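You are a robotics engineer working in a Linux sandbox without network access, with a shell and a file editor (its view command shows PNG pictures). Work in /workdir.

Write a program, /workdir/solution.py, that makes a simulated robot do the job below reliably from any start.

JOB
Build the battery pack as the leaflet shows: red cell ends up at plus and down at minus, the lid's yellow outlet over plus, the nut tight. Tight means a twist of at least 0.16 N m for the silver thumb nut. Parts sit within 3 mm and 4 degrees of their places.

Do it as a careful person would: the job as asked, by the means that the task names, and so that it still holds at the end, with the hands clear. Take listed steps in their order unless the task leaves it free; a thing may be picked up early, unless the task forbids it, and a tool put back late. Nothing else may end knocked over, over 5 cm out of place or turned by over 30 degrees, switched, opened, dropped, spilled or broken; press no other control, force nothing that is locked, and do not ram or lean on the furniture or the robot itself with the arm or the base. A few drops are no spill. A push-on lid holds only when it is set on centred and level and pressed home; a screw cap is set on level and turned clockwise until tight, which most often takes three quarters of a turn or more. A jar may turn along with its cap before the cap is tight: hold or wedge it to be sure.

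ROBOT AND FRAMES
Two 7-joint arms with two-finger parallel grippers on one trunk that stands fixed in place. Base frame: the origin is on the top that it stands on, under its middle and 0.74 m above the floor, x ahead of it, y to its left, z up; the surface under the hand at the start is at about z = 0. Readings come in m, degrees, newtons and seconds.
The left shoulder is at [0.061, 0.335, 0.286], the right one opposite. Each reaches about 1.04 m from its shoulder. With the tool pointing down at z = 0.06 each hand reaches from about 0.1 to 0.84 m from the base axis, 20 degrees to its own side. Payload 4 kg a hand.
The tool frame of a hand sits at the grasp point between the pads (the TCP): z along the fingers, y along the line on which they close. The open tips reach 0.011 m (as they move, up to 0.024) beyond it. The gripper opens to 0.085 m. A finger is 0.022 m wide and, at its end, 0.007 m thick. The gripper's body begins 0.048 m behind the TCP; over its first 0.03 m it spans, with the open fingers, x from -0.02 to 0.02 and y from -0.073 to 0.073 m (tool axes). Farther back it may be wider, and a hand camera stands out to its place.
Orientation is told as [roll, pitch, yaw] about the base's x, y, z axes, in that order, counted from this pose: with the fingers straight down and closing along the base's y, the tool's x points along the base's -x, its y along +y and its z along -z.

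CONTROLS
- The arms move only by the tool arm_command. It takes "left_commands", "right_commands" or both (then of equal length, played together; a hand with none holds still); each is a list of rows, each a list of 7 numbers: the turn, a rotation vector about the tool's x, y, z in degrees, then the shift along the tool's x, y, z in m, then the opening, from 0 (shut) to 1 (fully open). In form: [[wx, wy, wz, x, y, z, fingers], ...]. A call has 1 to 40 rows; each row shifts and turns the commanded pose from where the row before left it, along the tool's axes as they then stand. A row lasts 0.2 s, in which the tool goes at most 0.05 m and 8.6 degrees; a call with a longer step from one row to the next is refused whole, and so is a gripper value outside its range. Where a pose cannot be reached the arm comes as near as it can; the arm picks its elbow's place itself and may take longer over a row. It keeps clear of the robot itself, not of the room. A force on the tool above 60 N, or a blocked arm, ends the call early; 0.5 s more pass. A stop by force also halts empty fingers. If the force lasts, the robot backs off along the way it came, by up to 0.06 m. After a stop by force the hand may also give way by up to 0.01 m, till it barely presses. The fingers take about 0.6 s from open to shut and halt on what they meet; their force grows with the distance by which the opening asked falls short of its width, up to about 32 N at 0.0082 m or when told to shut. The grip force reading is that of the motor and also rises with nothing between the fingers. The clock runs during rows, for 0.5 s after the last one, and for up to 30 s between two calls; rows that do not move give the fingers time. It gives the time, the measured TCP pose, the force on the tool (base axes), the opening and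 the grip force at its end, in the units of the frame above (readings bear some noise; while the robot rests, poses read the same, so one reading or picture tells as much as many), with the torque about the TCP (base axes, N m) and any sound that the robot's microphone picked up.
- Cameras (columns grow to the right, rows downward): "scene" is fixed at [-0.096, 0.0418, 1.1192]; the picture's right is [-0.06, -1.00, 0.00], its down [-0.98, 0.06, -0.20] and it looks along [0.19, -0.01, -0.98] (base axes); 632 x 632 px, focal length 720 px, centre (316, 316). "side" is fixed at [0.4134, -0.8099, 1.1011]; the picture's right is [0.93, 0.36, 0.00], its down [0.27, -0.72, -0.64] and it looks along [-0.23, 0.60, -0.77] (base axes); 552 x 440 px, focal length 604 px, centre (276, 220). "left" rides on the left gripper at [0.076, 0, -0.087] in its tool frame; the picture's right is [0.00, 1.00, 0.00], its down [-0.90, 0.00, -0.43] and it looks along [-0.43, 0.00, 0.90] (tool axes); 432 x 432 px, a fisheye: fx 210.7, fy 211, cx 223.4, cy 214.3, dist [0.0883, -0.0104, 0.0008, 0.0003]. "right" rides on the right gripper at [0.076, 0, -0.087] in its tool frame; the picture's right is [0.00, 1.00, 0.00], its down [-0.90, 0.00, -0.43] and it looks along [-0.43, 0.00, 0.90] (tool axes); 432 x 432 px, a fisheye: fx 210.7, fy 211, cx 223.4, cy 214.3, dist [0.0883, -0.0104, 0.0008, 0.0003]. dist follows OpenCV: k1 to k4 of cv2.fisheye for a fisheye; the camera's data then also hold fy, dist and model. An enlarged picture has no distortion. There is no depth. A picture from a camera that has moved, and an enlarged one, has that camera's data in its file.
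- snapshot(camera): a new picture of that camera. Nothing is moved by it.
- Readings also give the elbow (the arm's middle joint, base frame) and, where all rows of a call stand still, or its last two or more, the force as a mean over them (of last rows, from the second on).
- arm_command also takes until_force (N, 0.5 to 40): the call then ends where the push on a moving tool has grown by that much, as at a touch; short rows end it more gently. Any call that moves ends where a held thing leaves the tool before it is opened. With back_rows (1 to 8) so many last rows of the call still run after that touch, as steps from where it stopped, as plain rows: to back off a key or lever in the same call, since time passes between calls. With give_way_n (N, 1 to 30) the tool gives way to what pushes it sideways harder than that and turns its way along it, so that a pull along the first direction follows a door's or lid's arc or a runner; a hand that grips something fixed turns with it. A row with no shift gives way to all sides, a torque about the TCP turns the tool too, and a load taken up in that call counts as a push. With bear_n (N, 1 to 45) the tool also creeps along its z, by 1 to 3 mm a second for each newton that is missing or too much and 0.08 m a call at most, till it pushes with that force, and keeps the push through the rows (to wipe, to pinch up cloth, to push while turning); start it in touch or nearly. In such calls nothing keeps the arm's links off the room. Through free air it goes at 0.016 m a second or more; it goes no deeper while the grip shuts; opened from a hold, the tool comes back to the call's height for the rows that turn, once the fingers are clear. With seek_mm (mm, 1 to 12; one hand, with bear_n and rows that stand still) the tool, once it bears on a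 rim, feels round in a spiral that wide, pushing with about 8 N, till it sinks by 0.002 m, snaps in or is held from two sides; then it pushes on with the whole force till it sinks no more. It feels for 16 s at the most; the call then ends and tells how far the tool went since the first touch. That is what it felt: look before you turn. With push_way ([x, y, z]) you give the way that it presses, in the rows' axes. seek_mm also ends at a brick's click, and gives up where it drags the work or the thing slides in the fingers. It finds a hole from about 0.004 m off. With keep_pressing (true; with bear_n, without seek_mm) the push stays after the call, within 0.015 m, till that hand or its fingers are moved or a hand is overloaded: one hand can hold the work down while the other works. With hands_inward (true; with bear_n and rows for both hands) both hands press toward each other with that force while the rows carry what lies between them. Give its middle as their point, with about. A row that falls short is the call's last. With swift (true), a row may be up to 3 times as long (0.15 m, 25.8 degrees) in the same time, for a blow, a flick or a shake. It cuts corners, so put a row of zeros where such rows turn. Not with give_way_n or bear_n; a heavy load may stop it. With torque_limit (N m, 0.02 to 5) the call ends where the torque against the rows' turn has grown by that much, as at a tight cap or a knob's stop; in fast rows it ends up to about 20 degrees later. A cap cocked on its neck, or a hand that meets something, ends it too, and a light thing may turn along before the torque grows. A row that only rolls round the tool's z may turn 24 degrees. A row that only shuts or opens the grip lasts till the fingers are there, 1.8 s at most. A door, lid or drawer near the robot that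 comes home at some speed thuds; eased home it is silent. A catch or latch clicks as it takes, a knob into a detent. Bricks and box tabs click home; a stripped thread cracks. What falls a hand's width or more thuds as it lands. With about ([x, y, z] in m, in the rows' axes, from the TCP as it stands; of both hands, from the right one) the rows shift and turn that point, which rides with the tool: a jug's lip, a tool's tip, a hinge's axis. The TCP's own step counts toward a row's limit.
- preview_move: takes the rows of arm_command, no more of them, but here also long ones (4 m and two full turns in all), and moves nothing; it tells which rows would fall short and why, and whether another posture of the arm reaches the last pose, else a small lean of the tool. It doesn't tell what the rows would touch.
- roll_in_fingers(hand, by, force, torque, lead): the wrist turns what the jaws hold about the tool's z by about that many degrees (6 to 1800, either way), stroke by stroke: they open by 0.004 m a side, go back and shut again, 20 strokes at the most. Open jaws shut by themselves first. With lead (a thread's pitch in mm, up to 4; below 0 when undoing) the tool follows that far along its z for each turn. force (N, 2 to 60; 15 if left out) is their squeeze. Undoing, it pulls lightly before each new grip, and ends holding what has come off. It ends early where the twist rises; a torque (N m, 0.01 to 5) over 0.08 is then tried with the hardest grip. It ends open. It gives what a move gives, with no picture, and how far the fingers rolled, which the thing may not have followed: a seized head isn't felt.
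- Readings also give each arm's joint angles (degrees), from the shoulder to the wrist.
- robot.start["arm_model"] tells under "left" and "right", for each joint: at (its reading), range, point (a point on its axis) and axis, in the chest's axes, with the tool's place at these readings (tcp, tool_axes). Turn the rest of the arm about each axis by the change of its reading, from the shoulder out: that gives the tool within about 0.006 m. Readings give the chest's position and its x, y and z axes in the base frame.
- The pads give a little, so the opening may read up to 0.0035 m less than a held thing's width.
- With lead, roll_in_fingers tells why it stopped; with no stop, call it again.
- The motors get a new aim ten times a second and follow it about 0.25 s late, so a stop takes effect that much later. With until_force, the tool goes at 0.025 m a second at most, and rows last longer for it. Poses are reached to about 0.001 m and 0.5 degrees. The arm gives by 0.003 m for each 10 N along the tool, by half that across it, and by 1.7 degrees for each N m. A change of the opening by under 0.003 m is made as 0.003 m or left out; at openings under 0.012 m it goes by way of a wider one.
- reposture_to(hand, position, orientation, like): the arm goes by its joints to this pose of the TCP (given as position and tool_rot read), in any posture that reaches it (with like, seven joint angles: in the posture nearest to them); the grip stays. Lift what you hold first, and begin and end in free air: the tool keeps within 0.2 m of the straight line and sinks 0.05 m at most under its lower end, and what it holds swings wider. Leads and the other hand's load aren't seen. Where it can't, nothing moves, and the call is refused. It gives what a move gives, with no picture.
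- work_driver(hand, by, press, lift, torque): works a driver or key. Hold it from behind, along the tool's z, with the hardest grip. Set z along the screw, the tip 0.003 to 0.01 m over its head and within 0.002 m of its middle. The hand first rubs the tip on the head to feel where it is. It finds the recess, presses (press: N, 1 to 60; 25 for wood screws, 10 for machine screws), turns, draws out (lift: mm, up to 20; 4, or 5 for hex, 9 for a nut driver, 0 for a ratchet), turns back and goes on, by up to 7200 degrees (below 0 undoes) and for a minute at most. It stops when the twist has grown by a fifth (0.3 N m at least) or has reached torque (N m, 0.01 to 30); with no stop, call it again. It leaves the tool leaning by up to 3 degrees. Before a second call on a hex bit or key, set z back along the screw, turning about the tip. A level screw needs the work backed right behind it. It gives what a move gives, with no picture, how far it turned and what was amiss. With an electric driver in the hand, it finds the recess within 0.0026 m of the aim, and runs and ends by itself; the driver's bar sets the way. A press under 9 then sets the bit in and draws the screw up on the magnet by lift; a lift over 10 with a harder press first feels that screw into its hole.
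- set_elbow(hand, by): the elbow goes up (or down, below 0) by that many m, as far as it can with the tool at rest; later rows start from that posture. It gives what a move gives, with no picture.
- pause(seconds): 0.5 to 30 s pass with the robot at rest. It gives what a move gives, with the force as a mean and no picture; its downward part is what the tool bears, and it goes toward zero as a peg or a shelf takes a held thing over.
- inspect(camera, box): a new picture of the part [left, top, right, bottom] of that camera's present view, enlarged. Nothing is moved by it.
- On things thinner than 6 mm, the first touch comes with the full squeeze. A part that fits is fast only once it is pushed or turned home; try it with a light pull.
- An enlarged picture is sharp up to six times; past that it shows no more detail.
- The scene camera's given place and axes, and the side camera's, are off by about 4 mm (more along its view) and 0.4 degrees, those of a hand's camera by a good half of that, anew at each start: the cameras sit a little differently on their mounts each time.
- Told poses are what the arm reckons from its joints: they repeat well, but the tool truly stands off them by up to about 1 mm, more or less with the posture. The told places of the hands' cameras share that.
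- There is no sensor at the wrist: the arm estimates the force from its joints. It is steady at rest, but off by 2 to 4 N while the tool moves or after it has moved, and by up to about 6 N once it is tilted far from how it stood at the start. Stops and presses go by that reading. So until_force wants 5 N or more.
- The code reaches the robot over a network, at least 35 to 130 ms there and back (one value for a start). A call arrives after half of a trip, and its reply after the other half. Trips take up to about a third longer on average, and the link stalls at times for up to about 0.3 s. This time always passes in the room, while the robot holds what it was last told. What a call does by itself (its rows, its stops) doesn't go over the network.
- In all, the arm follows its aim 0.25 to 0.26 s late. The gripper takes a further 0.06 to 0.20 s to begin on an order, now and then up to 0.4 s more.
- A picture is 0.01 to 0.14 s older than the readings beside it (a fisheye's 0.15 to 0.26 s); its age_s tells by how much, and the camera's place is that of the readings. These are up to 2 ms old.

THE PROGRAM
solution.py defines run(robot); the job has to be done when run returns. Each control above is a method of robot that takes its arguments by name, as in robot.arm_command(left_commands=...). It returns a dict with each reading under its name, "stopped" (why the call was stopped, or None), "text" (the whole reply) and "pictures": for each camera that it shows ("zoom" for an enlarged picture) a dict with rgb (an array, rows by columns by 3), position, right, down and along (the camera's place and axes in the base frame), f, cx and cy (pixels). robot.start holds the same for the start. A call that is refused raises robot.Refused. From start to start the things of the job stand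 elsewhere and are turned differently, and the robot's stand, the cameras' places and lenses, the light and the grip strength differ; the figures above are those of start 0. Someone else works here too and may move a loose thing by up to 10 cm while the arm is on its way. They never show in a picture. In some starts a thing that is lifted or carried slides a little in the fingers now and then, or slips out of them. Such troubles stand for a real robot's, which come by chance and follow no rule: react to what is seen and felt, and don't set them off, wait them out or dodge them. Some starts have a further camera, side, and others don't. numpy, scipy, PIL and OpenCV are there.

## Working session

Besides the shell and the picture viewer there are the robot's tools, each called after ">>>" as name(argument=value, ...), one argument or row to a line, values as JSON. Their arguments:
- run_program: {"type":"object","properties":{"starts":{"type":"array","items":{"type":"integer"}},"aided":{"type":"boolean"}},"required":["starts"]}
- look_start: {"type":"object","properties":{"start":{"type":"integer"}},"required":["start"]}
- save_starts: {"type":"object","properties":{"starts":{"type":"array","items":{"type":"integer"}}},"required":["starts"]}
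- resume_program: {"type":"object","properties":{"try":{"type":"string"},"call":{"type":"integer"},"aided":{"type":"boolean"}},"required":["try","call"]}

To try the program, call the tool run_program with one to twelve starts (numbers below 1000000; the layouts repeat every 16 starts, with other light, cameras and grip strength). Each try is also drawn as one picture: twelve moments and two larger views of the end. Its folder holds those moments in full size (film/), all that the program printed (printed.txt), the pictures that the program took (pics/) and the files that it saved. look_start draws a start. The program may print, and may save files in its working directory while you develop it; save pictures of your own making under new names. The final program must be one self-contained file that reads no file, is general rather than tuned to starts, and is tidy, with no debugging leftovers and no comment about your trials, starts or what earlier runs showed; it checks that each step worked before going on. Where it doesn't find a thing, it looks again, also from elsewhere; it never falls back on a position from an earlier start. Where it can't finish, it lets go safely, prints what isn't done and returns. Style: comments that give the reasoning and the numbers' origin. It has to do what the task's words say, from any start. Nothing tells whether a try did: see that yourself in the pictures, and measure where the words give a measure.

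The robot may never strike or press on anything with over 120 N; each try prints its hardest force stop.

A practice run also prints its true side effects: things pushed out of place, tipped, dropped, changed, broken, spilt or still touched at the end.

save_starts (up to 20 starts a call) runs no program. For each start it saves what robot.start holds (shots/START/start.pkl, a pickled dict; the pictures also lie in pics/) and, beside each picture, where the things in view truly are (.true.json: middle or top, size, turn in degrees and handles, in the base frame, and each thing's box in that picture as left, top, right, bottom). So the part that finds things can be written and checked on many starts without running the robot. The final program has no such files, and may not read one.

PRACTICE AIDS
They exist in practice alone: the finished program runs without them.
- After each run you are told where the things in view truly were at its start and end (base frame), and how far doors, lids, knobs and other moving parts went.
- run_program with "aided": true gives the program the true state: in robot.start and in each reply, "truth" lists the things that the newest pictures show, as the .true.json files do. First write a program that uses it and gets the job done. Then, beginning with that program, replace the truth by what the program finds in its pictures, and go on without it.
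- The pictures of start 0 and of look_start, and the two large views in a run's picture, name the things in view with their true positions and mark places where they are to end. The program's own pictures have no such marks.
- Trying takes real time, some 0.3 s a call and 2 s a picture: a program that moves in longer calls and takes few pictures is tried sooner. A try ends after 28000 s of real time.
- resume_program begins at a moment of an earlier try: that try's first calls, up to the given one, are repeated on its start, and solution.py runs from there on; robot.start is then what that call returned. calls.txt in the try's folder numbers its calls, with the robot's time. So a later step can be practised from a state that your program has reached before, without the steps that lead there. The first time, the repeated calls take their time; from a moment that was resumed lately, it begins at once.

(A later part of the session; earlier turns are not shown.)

```bash
cd /workdir; for s in 9 3 14; do echo == $s; grep -E "SETBACK|ADAPT|no way|REFUSED|text:|calibrated|set_in|PLAN|leaflets|stop:|posture" runs/044_start$s/log.txt | cut -c1-210 | head -24; done
```

```text
== 9
[  0.0 c1 r  1]   no way right [ 417.7 -583.8  294.1] -> [293.3 -96.8 355.8] [45.  2. -0. 95. -0. 83. -0.]
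[ 20.0 c9 r  7]  leaflets ['leaflet m0.77 [ 543.2 -396.2  132. ] up[0.   0.87 0.5 ] b-93.2']
[ 53.8 c25 r 24] calibrated right shell m1.00 [ 249.3 -430.2   34. ] up[0. 0. 1.] b89.9 mount [ 0.9 -0.4 -1.5] [-0.03 -0.43 -0.22] gains [1.01 1.   0.99] lead [-0.87, 0.0, -0.96, 0.0] 
[ 72.2 c30 r 35]   stop: stopped (left hand): the force on the tool passed  [0.2928, -0.5632, 0.3556] F [0.4, 1.2, -0.4] T [-0.34, 0.05, 0.05] w 0.0851
[ 72.2 c30 r 35]   posture left [36. 32.  4. 72.  6. 62. -7.] want [63. 49.  0. 64.  0. 51. -3.]
[ 73.4 c30 r 35] SETBACK the left arm was stopped: stopped (left hand): the force on the tool passed its limit at 64 N (the readings are from after the stop); the commanded pose is now the measured one
[128.2 c56 r 63] PLAN left cell left=2 pick yaw 110 lean 6 tw 2 z 18.9 -> [389.3 -70.2  10.5] yaw 120 lean 6 tw -8
[142.7 c62 r 66] SETBACK the cell is no longer where it was
[185.6 c83 r 85] SETBACK the cell could not be taken where it lay
[226.6 c102 r103] SETBACK the cell could not be taken where it lay
[280.1 c129 r127] PLAN left cell left=1 pick yaw 166 lean 29 tw 38 z 33.0 -> [ 389.3 -110.2   35. ] yaw 90 lean 65 tw -1
[298.2 c140 r131]   stop: row 3 (left hand): the force 's line, as far along [0.2869, -0.3206, 0.0463] F [0.6, -0.4, 1.2] T [0.08, -0.16, 0.01] w 0.0327
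[300.0 c140 r131] SETBACK the hand met something at the cell
[342.4 c163 r148] PLAN left cell left=2 pick yaw 81 lean 12 tw -29 z 22.0 -> [ 409.3 -110.2   10.5] yaw 120 lean 12 tw -13
[365.6 c175 r156] ADAPTED left cell left=1 pick yaw 81 lean 12 tw -29 z 22.0 -> [ 409.3 -110.2   10.5] yaw 180 lean 12 tw 71
[373.8 c179 r161]   stop: row 10 (left hand): the held thing left the tool;  [0.4111, -0.1097, 0.0426] F [0.5, -1.0, 1.1] T [0.06, 0.14, -0.06] w 0.0149
[378.3 c179 r161] SETBACK the cell slipped out of the fingers
[414.2 c199 r178] PLAN right cell left=0 pick yaw 48 lean 66 tw -160 z 27.2 -> [ 249.2 -472.2   43. ] yaw 90 lean 25 tw -17
[448.7 c219 r192]   stop: row 11 (right hand): the force 's line, as far alo [0.2493, -0.4893, 0.0717] F [-1.6, -2.2, 1.7] T [0.15, -0.09, -0.05] w 0.0211
[453.6 c219 r192]  set_in True off [-0.4  0.2  0.3]
[469.9 c232 r199] PLAN right cell left=0 pick yaw 91 lean 65 tw -148 z 21.8 -> [ 249.3 -412.7   43. ] yaw 90 lean 25 tw -14
[496.3 c247 r207]   stop: stopped (right hand): the held thing left the tool [0.329, -0.4092, 0.182] F [-2.2, -0.7, -0.3] T [-0.05, -0.33, -0.14] w 0.0
[496.3 c247 r207]   text: heard: thud
[498.2 c247 r207] SETBACK the cell slipped out of the fingers
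== 3
[  0.0 c1 r  1]   no way right [ 418.  -568.2  347.2] -> [293.4 -96.5 355.8] [45.  2. -0. 95. -0. 83. -0.]
[ 19.7 c9 r  6]  leaflets ['leaflet m0.79 [ 497.5 -597.4  132. ] up[0.   0.87 0.5 ] b-88.0']
[ 54.0 c25 r 25] calibrated right shell m1.00 [ 198.7 -580.1   34. ] up[0. 0. 1.] b90.0 mount [-0.3 -0.6  0.4] [ 0.03 -0.08 -0.01] gains [1.01 1.   0.98] lead [-0.89, 0.0, -0.92, 0.0] 
[ 68.5 c29 r 32]   stop: stopped (left hand): the force on the tool passed  [0.293, -0.5631, 0.3553] F [1.1, -0.8, 0.4] T [0.0, 0.14, -0.05] w 0.0851
[ 70.1 c29 r 32] SETBACK the left arm was stopped: stopped (left hand): the force on the tool passed its limit at 60 N (the readings are from after the stop); the commanded pose is now the measured one
[112.7 c50 r 51]   preview: left hand would fall short: row 1 (row 1: joint 7 at its end (1 is at the shoulder); short by 0.01 m and 14.0 degrees; another posture of the arm reaches the last pose)
[112.7 c51 r 52]   preview: left hand would fall short: row 1 (row 1: joint 7 at its end (1 is at the shoulder); short by 0.047 m and 29.0 degrees; another posture of the arm reaches the last pose)
[112.7 c51 r 52] PLAN left cell left=1 pick yaw -103 lean 45 tw 110 z 59.0 -> [ 378.7 -220.1   35. ] yaw -120 lean 45 tw 55
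[135.8 c60 r 57] SETBACK the cell is no longer where it was
[138.2 c63 r 58]   stop: stopped (left hand): the force on the tool passed  [0.2941, -0.5629, 0.3555] F [1.3, -0.7, -0.6] T [-0.09, 0.13, -0.16] w 0.0851
[141.1 c63 r 58] SETBACK the left arm was stopped: stopped (left hand): the force on the tool passed its limit at 60 N (the readings are from after the stop); the commanded pose is now the measured one
[157.1 c69 r 66] PLAN left cell left=1 pick yaw 110 lean 6 tw -2 z 62.3 -> [ 358.7 -260.1   35. ] yaw 120 lean 6 tw 4
[177.8 c82 r 74] ADAPTED left cell left=1 pick yaw 110 lean 6 tw -2 z 62.3 -> [ 378.7 -240.1   35. ] yaw 90 lean 6 tw -33
[182.7 c85 r 77]   stop: row 12 (left hand): the force 's line, as far alon [0.3769, -0.2419, 0.0619] F [0.4, 2.6, 2.3] T [-0.2, -0.05, 0.1] w 0.0207
[188.1 c85 r 77]  set_in True off [ 0.  -0.5  0.4]
[205.2 c97 r 83] PLAN right cell left=0 pick yaw -145 lean 0 tw 19 z 62.3 -> [ 198.7 -597.6   43. ] yaw 90 lean 0 tw -27
[230.7 c113 r 93]   stop: row 11 (right hand): the force 's line, as far alo [0.1982, -0.598, 0.07] F [1.5, 0.3, 2.4] T [-0.32, 0.24, -0.09] w 0.0213
[235.6 c113 r 93]  set_in True off [-0.4 -0.4 -0.2]
[246.9 c124 r 98] PLAN right cell left=0 pick yaw 157 lean 12 tw 1 z 68.1 -> [ 198.7 -562.6   43. ] yaw 90 lean 12 tw -18
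[267.6 c139 r106]   stop: row 11 (right hand): the force 's line, as far alo [0.1989, -0.565, 0.0705] F [0.2, -0.9, 0.8] T [-0.11, 0.02, -0.04] w 0.0207
[272.6 c139 r106]  set_in True off [0.2 0.5 0.2]
[287.2 c151 r113] PLAN right cell left=0 pick yaw -165 lean 12 tw -0 z 68.1 -> [ 198.7 -622.1   43. ] yaw 90 lean 12 tw -16
[310.9 c167 r122]   stop: row 11 (right hand): the force 's line, as far alo [0.1984, -0.624, 0.0699] F [1.1, -1.7, 0.5] T [0.12, 0.15, 0.01] w 0.0213
[315.8 c167 r122]  set_in True off [-0.3  0.3 -0. ]
== 14
[  0.0 c1 r  1]   no way right [ 452.9 -528.   327. ] -> [293.1 -96.7 355.6] [45.  2. -0. 95. -0. 83. -0.]
[ 19.5 c8 r  6]  leaflets ['leaflet m0.85 [ 487.3 -594.1  132. ] up[0.   0.87 0.5 ] b-90.7', 'leaflet m0.60 [464.3  48.  132. ] up[0.   0.87 0.5 ] b-89.3']
[ 54.7 c24 r 27] calibrated right shell m1.00 [ 199.1 -579.6   34. ] up[0. 0. 1.] b89.7 mount [-0.7  0.6 -0.1] [0.25 0.02 0.03] gains [1.05 1.   0.92] lead [0.97, 0.0, 0.91, 0.0] | true [0.199, -0.58, 0.049] ti
[ 65.4 c26 r 32]   no way left [293.1 563.3 355.7] -> [ 296.9 -449.9  123.9] [73. 60.  0. 50. -0. 41.  2.]
[ 76.7 c34 r 37] PLAN left cell left=1 pick yaw -113 lean 55 tw 83 z 57.4 -> [ 379.1 -279.6   35. ] yaw -30 lean 55 tw 150
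[108.4 c51 r 47] ADAPTED left cell left=1 pick yaw -113 lean 55 tw 83 z 57.4 -> [ 379.1 -279.6   35. ] yaw -90 lean 55 tw -155
[134.6 c58 r 59]   stop: row 12 (left hand): the force 's line, as far alon [0.3796, -0.2697, 0.0584] F [-4.0, 2.2, 5.8] T [0.38, -0.35, 0.54] w 0.0209
[140.4 c58 r 59]  set_in True off [ 0.8 -0.2 -2.5]
[146.8 c62 r 61]   stop: stopped (left hand): the force on the tool passed  [0.2935, -0.563, 0.3553] F [-0.6, 0.1, -0.5] T [-0.1, -0.02, -0.03] w 0.0853
[149.0 c62 r 61] SETBACK the left arm was stopped: stopped (left hand): the force on the tool passed its limit at 63 N (the readings are from after the stop); the commanded pose is now the measured one
[149.0 c63 r 62]   stop: stopped (left hand): the force on the tool passed  [0.2942, -0.5624, 0.3552] F [-0.3, 0.2, -0.3] T [-0.05, -0.03, -0.02] w 0.0853
[149.0 c63 r 62]   posture left [ 25.  24.  -4. 101.  68. -15.  76.] want [-8. 13. -1. 96. 39. 35. 38.]
[150.4 c63 r 62] SETBACK the left arm was stopped: stopped (left hand): the force on the tool passed its limit at 69 N (the readings are from after the stop); the commanded pose is now the measured one
[150.4 c64 r 63]   stop: stopped (left hand): the force on the tool passed  [0.2939, -0.5628, 0.355] F [-0.5, -0.4, -1.0] T [0.11, 0.03, 0.0] w 0.0853
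[150.4 c64 r 63]   posture left [ 24.  23.  -6. 102.  65. -13.  70.] want [-10.  13.  -2.  98.  34.  34.  38.]
[152.3 c64 r 63] SETBACK the left arm was stopped: stopped (left hand): the force on the tool passed its limit at 67 N (the readings are from after the stop); the commanded pose is now the measured one
[152.3 c65 r 63]   stop: stopped (left hand): the force on the tool passed  [0.2939, -0.563, 0.355] F [-0.8, 1.1, 0.2] T [-0.2, -0.02, -0.06] w 0.0853
[152.3 c65 r 63]   posture left [ 21.  21. -12. 103.  64.  -5.  61.] want [-11.  13.  -3.  98.  32.  35.  35.]
[153.9 c65 r 63] SETBACK the left arm was stopped: stopped (left hand): the force on the tool passed its limit at 67 N (the readings are from after the stop); the commanded pose is now the measured one
[153.9 c66 r 64]   stop: stopped (left hand): the force on the tool passed  [0.294, -0.5629, 0.355] F [-0.8, 0.7, -0.7] T [-0.13, -0.11, 0.02] w 0.0853
[153.9 c66 r 64]   posture left [ 17.  19. -14. 104.  60.  -3.  58.] want [-12.  12.  -6.  99.  32.  39.  31.]
[155.6 c66 r 64] SETBACK the left arm was stopped: stopped (left hand): the force on the tool passed its limit at 67 N (the readings are from after the stop); the commanded pose is now the measured one
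[155.6 c67 r 64]   stop: stopped (left hand): the force on the tool passed  [0.2946, -0.5623, 0.3549] F [0.3, 1.3, 0.5] T [-0.19, 0.17, 0.07] w 0.0853
[155.6 c67 r 64]   posture left [ 13.  17. -17. 106.  55.   1.  55.] want [-14.  11.  -7. 100.  30.  40.  29.]
```

View /workdir/runs/044_start14/film.png

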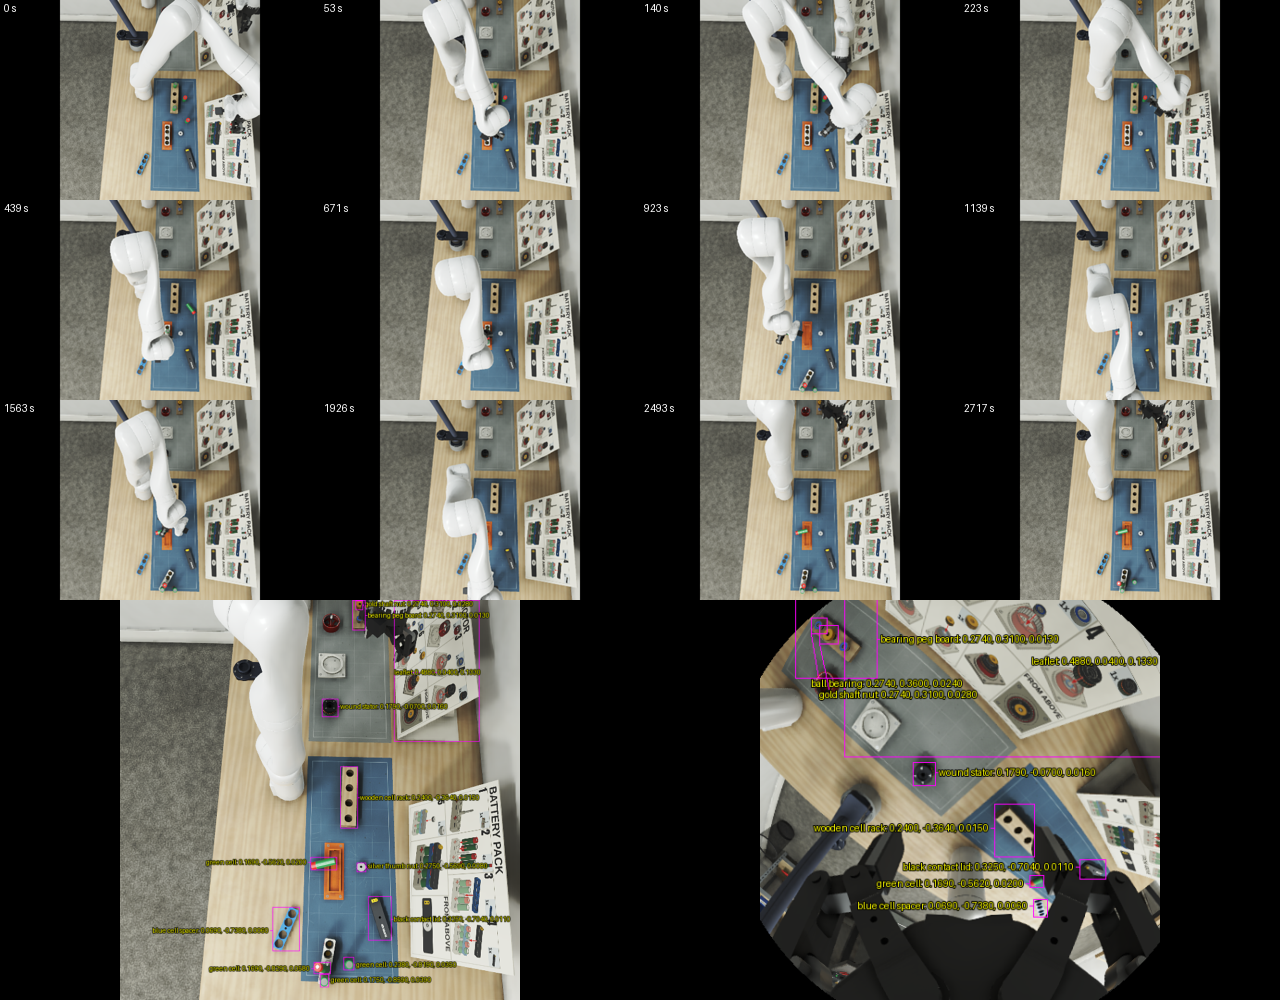

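```bash
cd /workdir; grep -E "SETBACK|ADAPT|no way|REFUSED|text:|set_in|PLAN|stop:|held|refined|STEP|seat v" runs/044_start14/log.txt | awk '{t=$0; sub(/^\[ */,"",t); split(t,a," "); if (a[1]+0>155 && a[1]+0<930) print}' | cut -c1-200
```

```text
[155.6 c66 r 64] SETBACK the left arm was stopped: stopped (left hand): the force on the tool passed its limit at 67 N (the readings are from after the stop); the commanded pose is now the measured on
[155.6 c67 r 64]   stop: stopped (left hand): the force on the tool passed  [0.2946, -0.5623, 0.3549] F [0.3, 1.3, 0.5] T [-0.19, 0.17, 0.07] w 0.0853
[157.0 c67 r 64] SETBACK the left arm was stopped: stopped (left hand): the force on the tool passed its limit at 74 N (the readings are from after the stop); the commanded pose is now the measured on
[157.0 c67 r 64] STEP filled [] loose s0.94(68,-739,5) l0.69(326,-704,6) c0.88(236,-429,40) c0.87(296,-368,34) c0.84(239,-291,40) n0.88(277,-568,10) c1.00(379,-280,32)
[157.0 c68 r 65]   stop: stopped (left hand): the force on the tool passed  [0.2944, -0.5625, 0.3549] F [0.2, 0.8, 0.5] T [-0.34, 0.04, -0.18] w 0.0853
[158.8 c68 r 65] SETBACK the left arm was stopped: stopped (left hand): the force on the tool passed its limit at 60 N (the readings are from after the stop); the commanded pose is now the measured on
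[158.8 c69 r 65]   stop: stopped (left hand): the force on the tool passed  [0.2949, -0.562, 0.3549] F [0.5, 0.7, 0.0] T [-0.1, 0.01, -0.06] w 0.0853
[160.1 c69 r 65] SETBACK the left arm was stopped: stopped (left hand): the force on the tool passed its limit at 60 N (the readings are from after the stop); the commanded pose is now the measured on
[160.1 c69 r 65] STEP filled [] loose s0.94(68,-739,5) l0.69(326,-704,6) c0.88(236,-429,40) c0.87(296,-368,34) c0.84(239,-291,40) n0.88(277,-568,10) c1.00(379,-280,32)
[160.1 c70 r 66]   stop: stopped (left hand): the force on the tool passed  [0.2947, -0.5621, 0.3549] F [0.4, 0.7, 0.3] T [0.01, 0.06, -0.11] w 0.0853
[161.8 c70 r 66] SETBACK the left arm was stopped: stopped (left hand): the force on the tool passed its limit at 60 N (the readings are from after the stop); the commanded pose is now the measured on
[172.9 c76 r 69]  seat v14 cell h=None m0.00 | true [0.237, -0.433, 0.041] tilt 180 yaw 88.0
[172.9 c76 r 69]  seat v14 cell h=None m0.00 | true [0.237, -0.433, 0.041] tilt 180 yaw 88.0
[172.9 c76 r 69]  seat v14 cell h=None m0.00 | true [0.237, -0.433, 0.041] tilt 180 yaw 88.0
[172.9 c76 r 69]  seat v14 cell h=None m0.00 | true [0.237, -0.433, 0.041] tilt 180 yaw 88.0
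[181.5 c81 r 75] STEP filled [] loose c0.88(236,-429,40) c0.87(296,-368,34) c0.84(239,-291,40) c1.00(379,-280,32) s0.94(68,-739,5) l0.70(325,-703,6) n0.98(274,-567,10)
[190.8 c84 r 78]  refined v16 cell m0.79 [ 379.2 -275.6   35. ] up[0. 0. 1.] b-59.1 | true [0.379, -0.275, 0.035] tilt 0 yaw -127.0
[190.8 c86 r 79] PLAN right cell left=0 pick yaw -119 lean 0 tw 51 z 62.3 -> [ 199.1 -597.1   43. ] yaw 90 lean 0 tw -28
[208.3 c95 r 83]   stop: row 4 (right hand): the held thing left the tool;  [0.3786, -0.2753, 0.1258] F [-0.7, 1.2, 3.1] T [-0.21, -0.09, -0.1] w 0.0
[209.5 c95 r 83] SETBACK the cell slipped out of the fingers
[220.2 c102 r 86]  seat v18 cell h=None m0.00 | true [0.237, -0.433, 0.041] tilt 180 yaw 88.0
[220.2 c102 r 86]  seat v18 cell h=None m0.02 | true [0.237, -0.433, 0.041] tilt 180 yaw 88.0
[220.2 c102 r 86]  seat v18 cell h=None m0.00 | true [0.237, -0.433, 0.041] tilt 180 yaw 88.0
[220.2 c102 r 86]  seat v18 cell h=None m0.00 | true [0.237, -0.433, 0.041] tilt 180 yaw 88.0
[230.3 c108 r 97] STEP filled [] loose s0.94(68,-739,5) l0.70(325,-703,6) c0.88(236,-429,40) c0.87(296,-368,34) c0.85(379,-273,34) c0.83(240,-291,40) l0.53(269,-353,14) n0.98(274,-567,10)
[241.4 c111 r100]  refined v21 cell m0.80 [ 297.6 -371.2   35. ] up[0. 0. 1.] b27.7 | true [0.298, -0.371, 0.035] tilt 0 yaw -147.0
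[241.4 c113 r100] PLAN right cell left=0 pick yaw -167 lean 6 tw 15 z 62.2 -> [ 199.1 -597.1   43. ] yaw 90 lean 6 tw -21
[254.4 c122 r104]   stop: row 7 (right hand): the held thing left the tool;  [0.2986, -0.3711, 0.1705] F [-0.6, 0.7, 0.8] T [-0.09, 0.01, 0.01] w 0.0
[254.4 c122 r104]   text: heard: thud
[256.5 c122 r104] SETBACK the cell slipped out of the fingers
[265.5 c128 r107]  seat v23 cell h=None m0.00 | true [0.237, -0.433, 0.041] tilt 180 yaw 88.0
[265.5 c128 r107]  seat v23 cell h=None m0.00 | true [0.237, -0.433, 0.041] tilt 180 yaw 88.0
[265.5 c128 r107]  seat v23 cell h=None m0.00 | true [0.237, -0.433, 0.041] tilt 180 yaw 88.0
[265.5 c128 r107]  seat v23 cell h=None m0.00 | true [0.237, -0.433, 0.041] tilt 180 yaw 88.0
[274.1 c133 r114] STEP filled [] loose c0.85(379,-273,34) c0.83(240,-291,40) c0.49(237,-431,41) c0.62(336,-421,10) s0.94(68,-739,5) l0.71(326,-703,6) n0.98(274,-567,10)
[284.3 c136 r117]  refined v25 cell m0.78 [ 380.5 -277.3   35. ] up[0. 0. 1.] b90.1 | true [0.38, -0.277, 0.035] tilt 0 yaw -127.0
[284.3 c138 r117] PLAN right cell left=0 pick yaw 165 lean 0 tw -24 z 62.3 -> [ 199.1 -597.1   43. ] yaw 90 lean 0 tw -28
[310.1 c151 r125]  held v27 cell m0.68 d[-0.1  0.   0. ] turn[-0.1 -0.1  0. ] [ 153.1 -577.9  142.9] | true [0.153, -0.578, 0.143] tilt 0 yaw 168.0
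[313.0 c154 r128]   stop: row 11 (right hand): the force 's line, as far alo [0.1996, -0.5981, 0.0707] F [0.4, 0.2, 1.5] T [-0.02, 0.01, -0.05] w 0.0209
[317.9 c154 r128]  set_in True off [ 0.5 -0.7  0.1]
[325.0 c160 r130]  seat v28 cell h=-0.6 m0.75 | true [0.2, -0.598, 0.043] tilt 0 yaw 167.0
[325.0 c160 r130] STEP filled [2] loose c0.83(240,-291,40) c0.49(237,-431,41) c0.62(336,-421,10) s0.94(68,-739,5) l0.71(326,-703,6) n0.98(274,-567,10)
[331.9 c164 r133]  refined v29 cell m0.80 [ 241.6 -294.5   41. ] up[-0.  0. -1.] b18.1 | true [0.242, -0.295, 0.041] tilt 180 yaw 88.0
[331.9 c166 r133] PLAN right cell left=0 pick yaw -167 lean 12 tw 1 z 68.0 -> [ 199.2 -562.1   43. ] yaw 90 lean 12 tw -18
[344.1 c175 r137]   stop: row 4 (right hand): the held thing left the tool;  [0.2445, -0.2937, 0.1323] F [1.3, 1.4, 0.2] T [-0.26, 0.17, -0.14] w 0.0
[345.4 c175 r137] SETBACK the cell slipped out of the fingers
[355.2 c181 r140]  seat v31 cell h=None m0.00 | true [0.2, -0.598, 0.043] tilt 0 yaw 167.0
[355.2 c181 r140]  seat v31 cell h=None m0.00 | true [0.2, -0.598, 0.043] tilt 0 yaw 167.0
[355.2 c181 r140]  seat v31 cell h=None m0.00 | true [0.2, -0.598, 0.043] tilt 0 yaw 167.0
[363.9 c187 r150] STEP filled [2] loose s0.94(68,-739,5) l0.69(326,-703,6) c0.88(236,-429,40) c0.84(336,-420,10) c0.84(239,-291,40) l0.52(269,-363,14) n0.98(275,-567,10)
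[377.6 c191 r154]  refined v34 cell m0.84 [ 237.3 -432.5   41. ] up[-0.01 -0.   -1.  ] b-31.3 | true [0.237, -0.433, 0.041] tilt 180 yaw 88.0
[377.6 c193 r154] PLAN right cell left=0 pick yaw 151 lean 6 tw 1 z 68.2 -> [ 199.2 -562.1   43. ] yaw 90 lean 6 tw -23
[395.6 c205 r162]  held v36 cell m0.71 d[-0.3  0.1 -0.1] turn[-0.2  0.1  0. ] [ 152.8 -542.9  143.2] | true [0.153, -0.543, 0.143] tilt 179 yaw 28.0
[398.3 c208 r164]   stop: row 11 (right hand): the force 's line, as far alo [0.1994, -0.5629, 0.0711] F [-0.8, 1.0, 1.7] T [-0.07, 0.05, 0.06] w 0.0211
[403.4 c208 r164]  set_in True off [ 0.2 -0.1  0. ]
[411.1 c214 r166]  seat v37 cell h=-0.5 m0.54 | true [0.2, -0.563, 0.043] tilt 180 yaw 28.0
[411.1 c214 r166] STEP filled [1, 2] loose s0.94(68,-739,5) l0.69(326,-703,6) c0.84(239,-291,40) l0.39(269,-363,14) n0.98(275,-567,10) c0.43(336,-423,10)
[417.7 c218 r170]  refined v38 cell m0.81 [ 241.2 -294.8   41. ] up[-0.01 -0.   -1.  ] b18.6 | true [0.241, -0.295, 0.041] tilt 180 yaw 98.0
[417.7 c220 r170] PLAN right cell left=0 pick yaw -163 lean 12 tw 3 z 68.0 -> [ 199.  -621.6   43. ] yaw 90 lean 12 tw -16
[439.1 c233 r177]  held v40 cell m0.73 d[0.4 0.1 2.1] turn[-0.1  0.   0. ] [ 152.3 -602.   140.5] | true [0.153, -0.602, 0.14] tilt 179 yaw -11.0
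[442.8 c237 r181]   stop: row 11 (right hand): the force 's line, as far alo [0.1993, -0.6234, 0.0724] F [-0.3, 1.4, 1.7] T [-0.28, 0.01, -0.01] w 0.0209
[447.7 c237 r181]  set_in True off [0.3 0.1 0.3]
[455.6 c243 r184]  seat v41 cell h=0.3 m0.83 | true [0.2, -0.622, 0.043] tilt 180 yaw -11.0
[455.6 c243 r184] STEP filled [1, 2, 3] loose s0.94(68,-739,5) l0.69(326,-703,6) n0.98(275,-567,10) c0.43(336,-423,10) l0.51(274,-335,14)
[460.2 c246 r186]  refined v42 cell m0.80 [ 336.7 -423.3   10.5] up[1. 0. 0.] b36.1 | true [0.337, -0.423, 0.011] tilt 90 yaw -144.0
[460.2 c248 r187] PLAN right cell left=1 pick yaw 126 lean 25 tw -13 z 27.8 -> [ 199.1 -779.6   35. ] yaw 150 lean 65 tw 9
[476.3 c258 r192]   stop: row 5 (right hand): the held thing left the tool;  [0.3392, -0.4279, 0.1089] F [0.0, 0.0, -0.2] T [0.01, 0.22, -0.05] w 0.0
[477.7 c258 r192] SETBACK the cell slipped out of the fingers
[486.1 c264 r195]  seat v44 cell h=None m0.00 | true [0.2, -0.562, 0.043] tilt 180 yaw 28.0
[494.6 c269 r201] STEP filled [1, 2, 3] loose l0.51(274,-335,14) c0.69(315,-427,10) s0.94(68,-739,5) l0.70(325,-703,6) n0.98(274,-567,10)
[503.8 c273 r204]  refined v46 cell m0.80 [ 316.  -429.5   10.5] up[1.   0.02 0.  ] b37.8 | true [0.316, -0.429, 0.011] tilt 90 yaw 38.0
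[503.8 c275 r206] PLAN right cell left=1 pick yaw 128 lean 35 tw -9 z 27.4 -> [ 199.1 -839.6   35. ] yaw 90 lean 55 tw -7
[518.2 c283 r209] SETBACK the cell is no longer where it was
[526.0 c288 r212]  seat v48 cell h=None m0.01 | true [0.2, -0.562, 0.043] tilt 180 yaw 28.0
[533.4 c292 r217] STEP filled [1, 2, 3] loose l0.38(274,-335,14) c0.85(376,-496,10) s0.94(68,-739,5) l0.69(325,-703,6) n0.98(274,-567,10)
[543.1 c296 r221]  refined v50 cell m0.78 [ 375.8 -499.2   10.5] up[1.   0.02 0.  ] b38.5 | true [0.376, -0.499, 0.011] tilt 90 yaw 38.0
[543.1 c298 r223] PLAN right cell left=1 pick yaw 132 lean 29 tw 11 z 33.0 -> [ 199.1 -839.6   35. ] yaw 120 lean 65 tw 15
[560.4 c309 r229]   stop: row 5 (right hand): the held thing left the tool;  [0.3623, -0.4929, 0.104] F [-1.7, 1.3, -0.1] T [-0.24, 0.0, 0.1] w 0.0
[561.8 c309 r229] SETBACK the cell slipped out of the fingers
[570.3 c315 r232]  seat v52 cell h=None m0.01 | true [0.2, -0.562, 0.043] tilt 180 yaw 28.0
[577.8 c319 r238] STEP filled [1, 2, 3] loose l0.38(274,-335,14) c0.84(385,-486,10) s0.94(68,-739,5) l0.70(325,-703,6) n0.98(274,-567,10)
[587.2 c323 r242]  refined v54 cell m0.78 [ 384.2 -489.4   10.5] up[1.   0.02 0.  ] b42.1 | true [0.385, -0.489, 0.011] tilt 90 yaw -138.0
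[587.2 c325 r242] PLAN right cell left=2 pick yaw 132 lean 0 tw -23 z 25.3 -> [ 239.1 -839.6   10.5] yaw 120 lean 0 tw 11
[607.9 c338 r250]  held v56 cell m0.69 d[0.2 0.  0. ] turn[0.  0.1 0.3] [ 285.4 -820.8  118.1] | true [0.285, -0.821, 0.118] tilt 90 yaw -151.0
[607.9 c338 r251] ADAPTED right cell left=1 pick yaw 132 lean 0 tw -23 z 25.3 -> [ 219.1 -779.6   10.5] yaw 30 lean 0 tw -82
[616.5 c341 r256]   stop: row 12 (right hand): the force 's line, as far alo [0.2356, -0.7708, 0.026] F [0.2, 0.6, -0.4] T [-0.21, -0.08, -0.06] w 0.0209
[622.0 c341 r256]  set_in True off [ 0.3 -0.5  0.2]
[623.4 c342 r256] STEP filled [1, 2, 3] loose l0.38(274,-335,14) s0.94(68,-739,5) l0.70(325,-703,6) n0.98(274,-567,10) c1.00(219,-780,10)
[638.5 c347 r261]  refined v57 cell m0.76 [ 217.1 -774.8   10.5] up[1.   0.03 0.  ] b-60.3 | true [0.217, -0.775, 0.011] tilt 90 yaw -60.0
[638.5 c349 r262] PLAN right cell left=0 pick yaw -150 lean 65 tw 151 z 21.8 -> [ 199.3 -537.6   43. ] yaw 90 lean 25 tw -12
[660.3 c363 r268]   REFUSED reposture_to it found no way there; nothing moved {'hand': 'right', 'position': [0.15307767690420748, -0.5683199331104959, 0.15379284127954823], 'orientation': [-6.36110936
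[671.1 c367 r273]  held v59 cell m0.64 d[-0.  -0.1 -0.1] turn[-0.  -0.2  0. ] [ 153.5 -556.7  142.9] | true [0.153, -0.557, 0.143] tilt 0 yaw 100.0
[673.9 c370 r276]   stop: row 9 (right hand): the force 's line, as far alon [0.1993, -0.5487, 0.0775] F [0.7, -0.8, 1.0] T [-0.01, 0.21, 0.13] w 0.0209
[678.0 c371 r278]   stop: row 2 (right hand): it sank and bears again, or is [0.1997, -0.5477, 0.06] F [0.0, -0.3, 2.3] T [-0.2, -0.19, 0.12] w 0.0209
[678.0 c371 r278]   text: the right tool went since the first touch: [0.0, 0.0011, -0.0148]
[683.0 c371 r278]  set_in False off [0.5 1.5 6.2]
[687.4 c375 r282]  held v60 None
[690.1 c378 r284]  held v61 None
[693.2 c381 r286]  held v62 None
[696.3 c384 r288]  held v63 None
[696.3 c384 r289] ADAPTED right cell left=1 pick yaw -150 lean 65 tw 151 z 21.8 -> [ 219.1 -779.6   35. ] yaw 60 lean 25 tw -30
[702.9 c388 r295]   stop: row 11 (right hand): the force 's line, as far alo [0.2129, -0.7895, 0.0571] F [-1.3, 1.0, 0.1] T [-0.01, -0.13, 0.02] w 0.0209
[707.8 c388 r295]  set_in False off [-0.4  0.1 11.3]
[712.5 c392 r298]  held v64 cell m0.49 d[ 5.1  0.7 -2.9] turn[-0.3 -0.8  0.1] [ 234.8 -738.7  143.3] | true [0.238, -0.734, 0.142] tilt 0 yaw 71.0
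[712.5 c392 r299] ADAPTED right cell left=1 pick yaw -150 lean 65 tw 151 z 21.8 -> [ 199.1 -779.6   35. ] yaw 90 lean 25 tw -11
[717.1 c395 r303]   stop: row 9 (right hand): the force 's line, as far alon [0.2001, -0.7854, 0.0813] F [-2.0, 0.7, -0.9] T [-0.03, -0.19, -0.01] w 0.0209
[721.1 c395 r303]  set_in False off [ 0.4 -0.2 35.9]
[725.1 c399 r305]  held v65 cell m0.44 d[ 0.3 -0.  -0. ] turn[-0.1 -0.   0. ] [ 153.  -799.3  142.9] | true [0.154, -0.794, 0.141] tilt 1 yaw 101.0
[725.1 c399 r306] ADAPTED right cell left=1 pick yaw -150 lean 65 tw 151 z 21.8 -> [ 239.1 -839.6   35. ] yaw 180 lean 25 tw 46
[732.7 c403 r312]   stop: row 12 (right hand): the force 's line, as far alo [0.2439, -0.8395, 0.0504] F [-0.3, 1.2, -0.4] T [-0.29, -0.01, 0.09] w 0.0209
[738.0 c403 r312]  set_in False off [-0.5 -0.3  5. ]
[742.7 c407 r314]  held v66 cell m0.35 d[ 0.2 -0.2  0. ] turn[ 0.2 -0.1 -0.1] [ 285.9 -858.4  143. ] | true [0.28, -0.858, 0.142] tilt 1 yaw -169.0
[742.7 c407 r315] ADAPTED right cell left=1 pick yaw -150 lean 65 tw 151 z 21.8 -> [ 239.1 -839.6   35. ] yaw 90 lean 25 tw -14
[750.6 c411 r321]   stop: row 12 (right hand): the force 's line, as far alo [0.2404, -0.8449, 0.0484] F [-0.6, -0.2, 0.4] T [-0.08, 0.12, 0.06] w 0.0209
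[756.0 c411 r321]  set_in True off [ 1.  -0.1  2.9]
[757.3 c412 r321] STEP filled [1, 2, 3] loose l0.38(274,-335,14) s0.94(68,-739,5) l0.70(325,-703,6) n0.98(274,-567,10) c1.00(240,-839,37)
[767.6 c417 r324]  refined v67 cell m0.70 [ 240.6 -834.1   35. ] up[0. 0. 1.] b0.4 | true [0.24, -0.835, 0.035] tilt 0 yaw 101.0
[767.6 c419 r325] PLAN right cell left=0 pick yaw 75 lean 0 tw -34 z 62.3 -> [ 199.3 -537.6   43. ] yaw 90 lean 0 tw -34
[788.9 c430 r331]   stop: stopped (right hand): the held thing left the tool [0.1771, -0.5805, 0.1837] F [-1.0, 1.4, 0.5] T [-0.15, -0.11, -0.14] w 0.0
[788.9 c430 r331]   text: heard: thud
[790.6 c430 r331] SETBACK the cell slipped out of the fingers
[797.1 c435 r333]  seat v69 cell h=None m0.00 | true [0.28, -0.602, 0.011] tilt 90 yaw 91.0
[805.4 c440 r338] STEP filled [1, 2, 3] loose l0.38(274,-335,14) c0.87(279,-601,10) c0.69(190,-835,34) c0.65(241,-857,34) s0.94(68,-739,5) l0.71(325,-703,6) n0.98(274,-567,10)
[815.8 c444 r342]  refined v71 cell m0.79 [ 279.6 -602.1   10.5] up[1.   0.01 0.  ] b90.4 | true [0.28, -0.602, 0.011] tilt 90 yaw 91.0
[815.8 c446 r342] PLAN right cell left=1 pick yaw -175 lean 38 tw 38 z 32.6 -> [ 219.1 -839.6   35. ] yaw 90 lean 55 tw -8
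[843.8 c461 r350]   stop: stopped (right hand): the held thing left the tool [0.2895, -0.8376, 0.1382] F [1.7, 0.2, -1.0] T [-0.09, 0.08, -0.43] w 0.0
[843.8 c461 r350]   text: heard: thud
[845.7 c461 r350] SETBACK the cell slipped out of the fingers
[856.0 c468 r353]  seat v73 cell h=None m0.00 | true [0.189, -0.833, 0.039] tilt 0 yaw 138.0
[864.3 c473 r358] STEP filled [1, 2, 3] loose l0.38(274,-335,14) c0.82(305,-851,34) c0.69(190,-835,34) c0.65(241,-856,34) s0.94(67,-739,5) l0.70(326,-703,6) n0.98(274,-567,10)
[874.7 c477 r361]  refined v75 cell m0.85 [ 304.2 -850.2   35. ] up[0. 0. 1.] b-12.4 | true [0.304, -0.85, 0.035] tilt 0 yaw 55.0
[874.7 c479 r362] PLAN right cell left=0 pick yaw -162 lean 12 tw 68 z 62.1 -> [ 199.3 -537.6   43. ] yaw 90 lean 12 tw -19
[892.5 c490 r368]   stop: stopped (right hand): the held thing left the tool [0.1574, -0.5762, 0.1714] F [0.0, -1.8, 1.0] T [0.29, 0.0, 0.02] w 0.0
[892.5 c490 r368]   text: heard: thud
[895.2 c490 r368] SETBACK the cell slipped out of the fingers
[902.3 c495 r370]  seat v77 cell h=None m0.00 | true [0.079, -0.569, 0.011] tilt 90 yaw -98.0
[910.5 c500 r375] STEP filled [1, 2, 3] loose l0.38(274,-335,14) c0.85(77,-568,10) c0.70(190,-835,34) c0.65(241,-856,34) s0.94(68,-739,5) l0.71(326,-703,6) n0.98(274,-567,10)
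[922.7 c505 r379]  refined v79 cell m0.75 [  79.4 -568.3   10.5] up[1.   0.05 0.  ] b-97.8 | true [0.079, -0.569, 0.011] tilt 90 yaw -98.0
[922.7 c507 r379] PLAN right cell left=0 pick yaw -178 lean 66 tw -152 z 27.2 -> [ 199.3 -537.6   43. ] yaw 90 lean 25 tw -12
```

```bash
cd /workdir; grep -E "SETBACK|ADAPT|no way|REFUSED|text:|set_in|PLAN|stop:|held|refined" runs/044_start9/log.txt | awk '{t=$0; sub(/^\[ */,"",t); split(t,a," "); if ((a[1]+0>498 && a[1]+0<900)|| (a[1]+0<300)) print}' | cut -c1-200
```

```text
[  0.0 c1 r  1]   no way right [ 417.7 -583.8  294.1] -> [293.3 -96.8 355.8] [45.  2. -0. 95. -0. 83. -0.]
[ 72.2 c30 r 35]   stop: stopped (left hand): the force on the tool passed  [0.2928, -0.5632, 0.3556] F [0.4, 1.2, -0.4] T [-0.34, 0.05, 0.05] w 0.0851
[ 73.4 c30 r 35] SETBACK the left arm was stopped: stopped (left hand): the force on the tool passed its limit at 64 N (the readings are from after the stop); the commanded pose is now the measured on
[128.2 c54 r 62]  refined v15 cell m0.54 [ 260.6 -295.5   10.5] up[ 0.99 -0.1   0.  ] b109.9 | true [0.266, -0.291, 0.03] tilt 50 yaw 68.0
[128.2 c56 r 63] PLAN left cell left=2 pick yaw 110 lean 6 tw 2 z 18.9 -> [389.3 -70.2  10.5] yaw 120 lean 6 tw -8
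[142.7 c62 r 66] SETBACK the cell is no longer where it was
[185.6 c83 r 84]  refined v19 cell m0.59 [ 259.1 -293.2   10.5] up[1.   0.03 0.  ] b-76.6 | true [0.266, -0.291, 0.03] tilt 50 yaw 68.0
[185.6 c83 r 85] SETBACK the cell could not be taken where it lay
[226.6 c102 r102]  refined v22 cell m0.60 [ 259.5 -292.9   10.5] up[1.   0.04 0.  ] b-76.4 | true [0.266, -0.291, 0.03] tilt 50 yaw 68.0
[226.6 c102 r103] SETBACK the cell could not be taken where it lay
[280.1 c127 r126]  refined v27 cell m0.75 [ 264.2 -321.4   10.5] up[0.94 0.34 0.  ] b-100.6 | true [0.264, -0.321, 0.011] tilt 90 yaw -101.0
[280.1 c129 r127] PLAN left cell left=1 pick yaw 166 lean 29 tw 38 z 33.0 -> [ 389.3 -110.2   35. ] yaw 90 lean 65 tw -1
[298.2 c140 r131]   stop: row 3 (left hand): the force 's line, as far along [0.2869, -0.3206, 0.0463] F [0.6, -0.4, 1.2] T [0.08, -0.16, 0.01] w 0.0327
[498.2 c247 r207] SETBACK the cell slipped out of the fingers
[518.4 c259 r218]  refined v45 cell m0.86 [ 231.1 -270.6   41. ] up[-0. -0. -1.] b18.9 | true [0.231, -0.27, 0.041] tilt 180 yaw 84.0
[518.4 c261 r218] PLAN right cell left=0 pick yaw 176 lean 18 tw -7 z 67.7 -> [ 249.3 -412.7   43. ] yaw 90 lean 18 tw -23
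[530.3 c270 r222]   stop: row 5 (right hand): the held thing left the tool;  [0.2342, -0.2716, 0.1441] F [-2.7, -0.7, -1.7] T [0.09, -0.18, -0.09] w 0.0
[531.7 c270 r222] SETBACK the cell slipped out of the fingers
[554.9 c283 r238]  refined v50 cell m0.54 [ 246.4 -133.2   41. ] up[ 0.   -0.01 -1.  ] b29.4 | true [0.246, -0.133, 0.041] tilt 180 yaw 83.0
[554.9 c285 r238] PLAN right cell left=0 pick yaw -180 lean 12 tw -26 z 68.0 -> [ 249.3 -412.7   43. ] yaw 90 lean 12 tw -31
[574.9 c298 r245]  held v52 cell m0.70 d[-0.1  0.4  0.1] turn[-0.1 -0.2  0. ] [ 294.6 -393.6  142.6] | true [0.295, -0.393, 0.143] tilt 179 yaw -7.0
[577.7 c301 r249]   stop: row 11 (right hand): the force 's line, as far alo [0.2495, -0.4143, 0.0698] F [-1.6, -2.0, 1.1] T [0.13, -0.14, 0.06] w 0.0208
[582.6 c301 r249]  set_in True off [-0.2  0.4 -0. ]
[601.1 c310 r257]  refined v54 cell m0.80 [ 358.4 -463.1   10.5] up[ 1.   -0.02  0.  ] b-19.9 | true [0.358, -0.463, 0.011] tilt 90 yaw -20.0
[601.1 c312 r258] PLAN right cell left=0 pick yaw 80 lean 66 tw -154 z 27.2 -> [ 249.2 -447.7   43. ] yaw 90 lean 25 tw -15
[625.6 c322 r264]   stop: row 2 (right hand): the force 's line, as far alon [0.3661, -0.4548, 0.0544] F [-2.5, 1.0, -1.9] T [-0.25, 0.39, 0.26] w 0.0327
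[626.8 c322 r264] SETBACK the hand met something at the cell
[658.7 c337 r280]  refined v58 cell m0.79 [ 358.  -462.8   10.5] up[ 1.   -0.02  0.  ] b-19.9 | true [0.358, -0.463, 0.011] tilt 90 yaw -20.0
[658.7 c339 r280] PLAN right cell left=0 pick yaw 80 lean 66 tw -154 z 27.2 -> [ 249.2 -447.7   43. ] yaw 90 lean 25 tw -15
[683.3 c349 r287]   stop: row 2 (right hand): the force 's line, as far alon [0.3657, -0.4548, 0.0526] F [-2.9, -0.9, -1.4] T [0.01, 0.27, -0.07] w 0.0337
[684.6 c349 r287] SETBACK the hand met something at the cell
[716.3 c365 r300]  refined v62 cell m0.79 [ 358.2 -462.7   10.5] up[ 1.   -0.02  0.  ] b-19.9 | true [0.358, -0.463, 0.011] tilt 90 yaw -20.0
[716.3 c367 r301] PLAN right cell left=0 pick yaw 80 lean 66 tw -154 z 27.2 -> [ 249.2 -447.7   43. ] yaw 90 lean 25 tw -15
[741.1 c377 r307]   stop: row 3 (right hand): the force 's line, as far alon [0.365, -0.4546, 0.0505] F [-4.1, -0.7, -1.4] T [-0.01, 0.21, 0.08] w 0.0333
[742.4 c377 r307] SETBACK the hand met something at the cell
[772.5 c392 r319]  refined v66 cell m0.79 [ 358.2 -462.8   10.5] up[ 1.   -0.03  0.  ] b-19.9 | true [0.358, -0.463, 0.011] tilt 90 yaw -20.0
[772.5 c394 r320] PLAN right cell left=0 pick yaw 80 lean 66 tw -154 z 27.2 -> [ 249.2 -447.7   43. ] yaw 90 lean 25 tw -15
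[797.2 c404 r326]   stop: row 2 (right hand): the force 's line, as far alon [0.3661, -0.4546, 0.0526] F [-4.7, -0.4, -0.4] T [0.07, 0.01, 0.12] w 0.0327
[798.5 c404 r326] SETBACK the hand met something at the cell
[827.4 c419 r337]  refined v70 cell m0.82 [ 357.9 -462.5   10.4] up[ 1.   -0.08  0.  ] b-20.0 | true [0.358, -0.463, 0.011] tilt 90 yaw -20.0
[827.4 c421 r338] PLAN right cell left=0 pick yaw 80 lean 66 tw -153 z 27.2 -> [ 249.2 -447.7   43. ] yaw 90 lean 25 tw -17
[843.5 c430 r342]   stop: row 2 (right hand): the force 's line, as far alon [0.3707, -0.4376, 0.0549] F [-4.6, -2.8, -2.4] T [-0.07, 0.14, 0.02] w 0.0333
[844.7 c430 r342] SETBACK the hand met something at the cell
[875.1 c446 r353]  refined v74 cell m0.79 [ 358.1 -463.1   10.5] up[ 1.   -0.02  0.  ] b-20.0 | true [0.358, -0.463, 0.011] tilt 90 yaw -20.0
[875.1 c448 r354] PLAN right cell left=0 pick yaw 80 lean 66 tw -153 z 27.2 -> [ 249.2 -447.7   43. ] yaw 90 lean 25 tw -17
[899.6 c458 r360]   stop: row 2 (right hand): the force 's line, as far alon [0.3711, -0.4379, 0.0548] F [-4.4, -1.5, -0.6] T [0.02, 0.17, 0.12] w 0.0333
```

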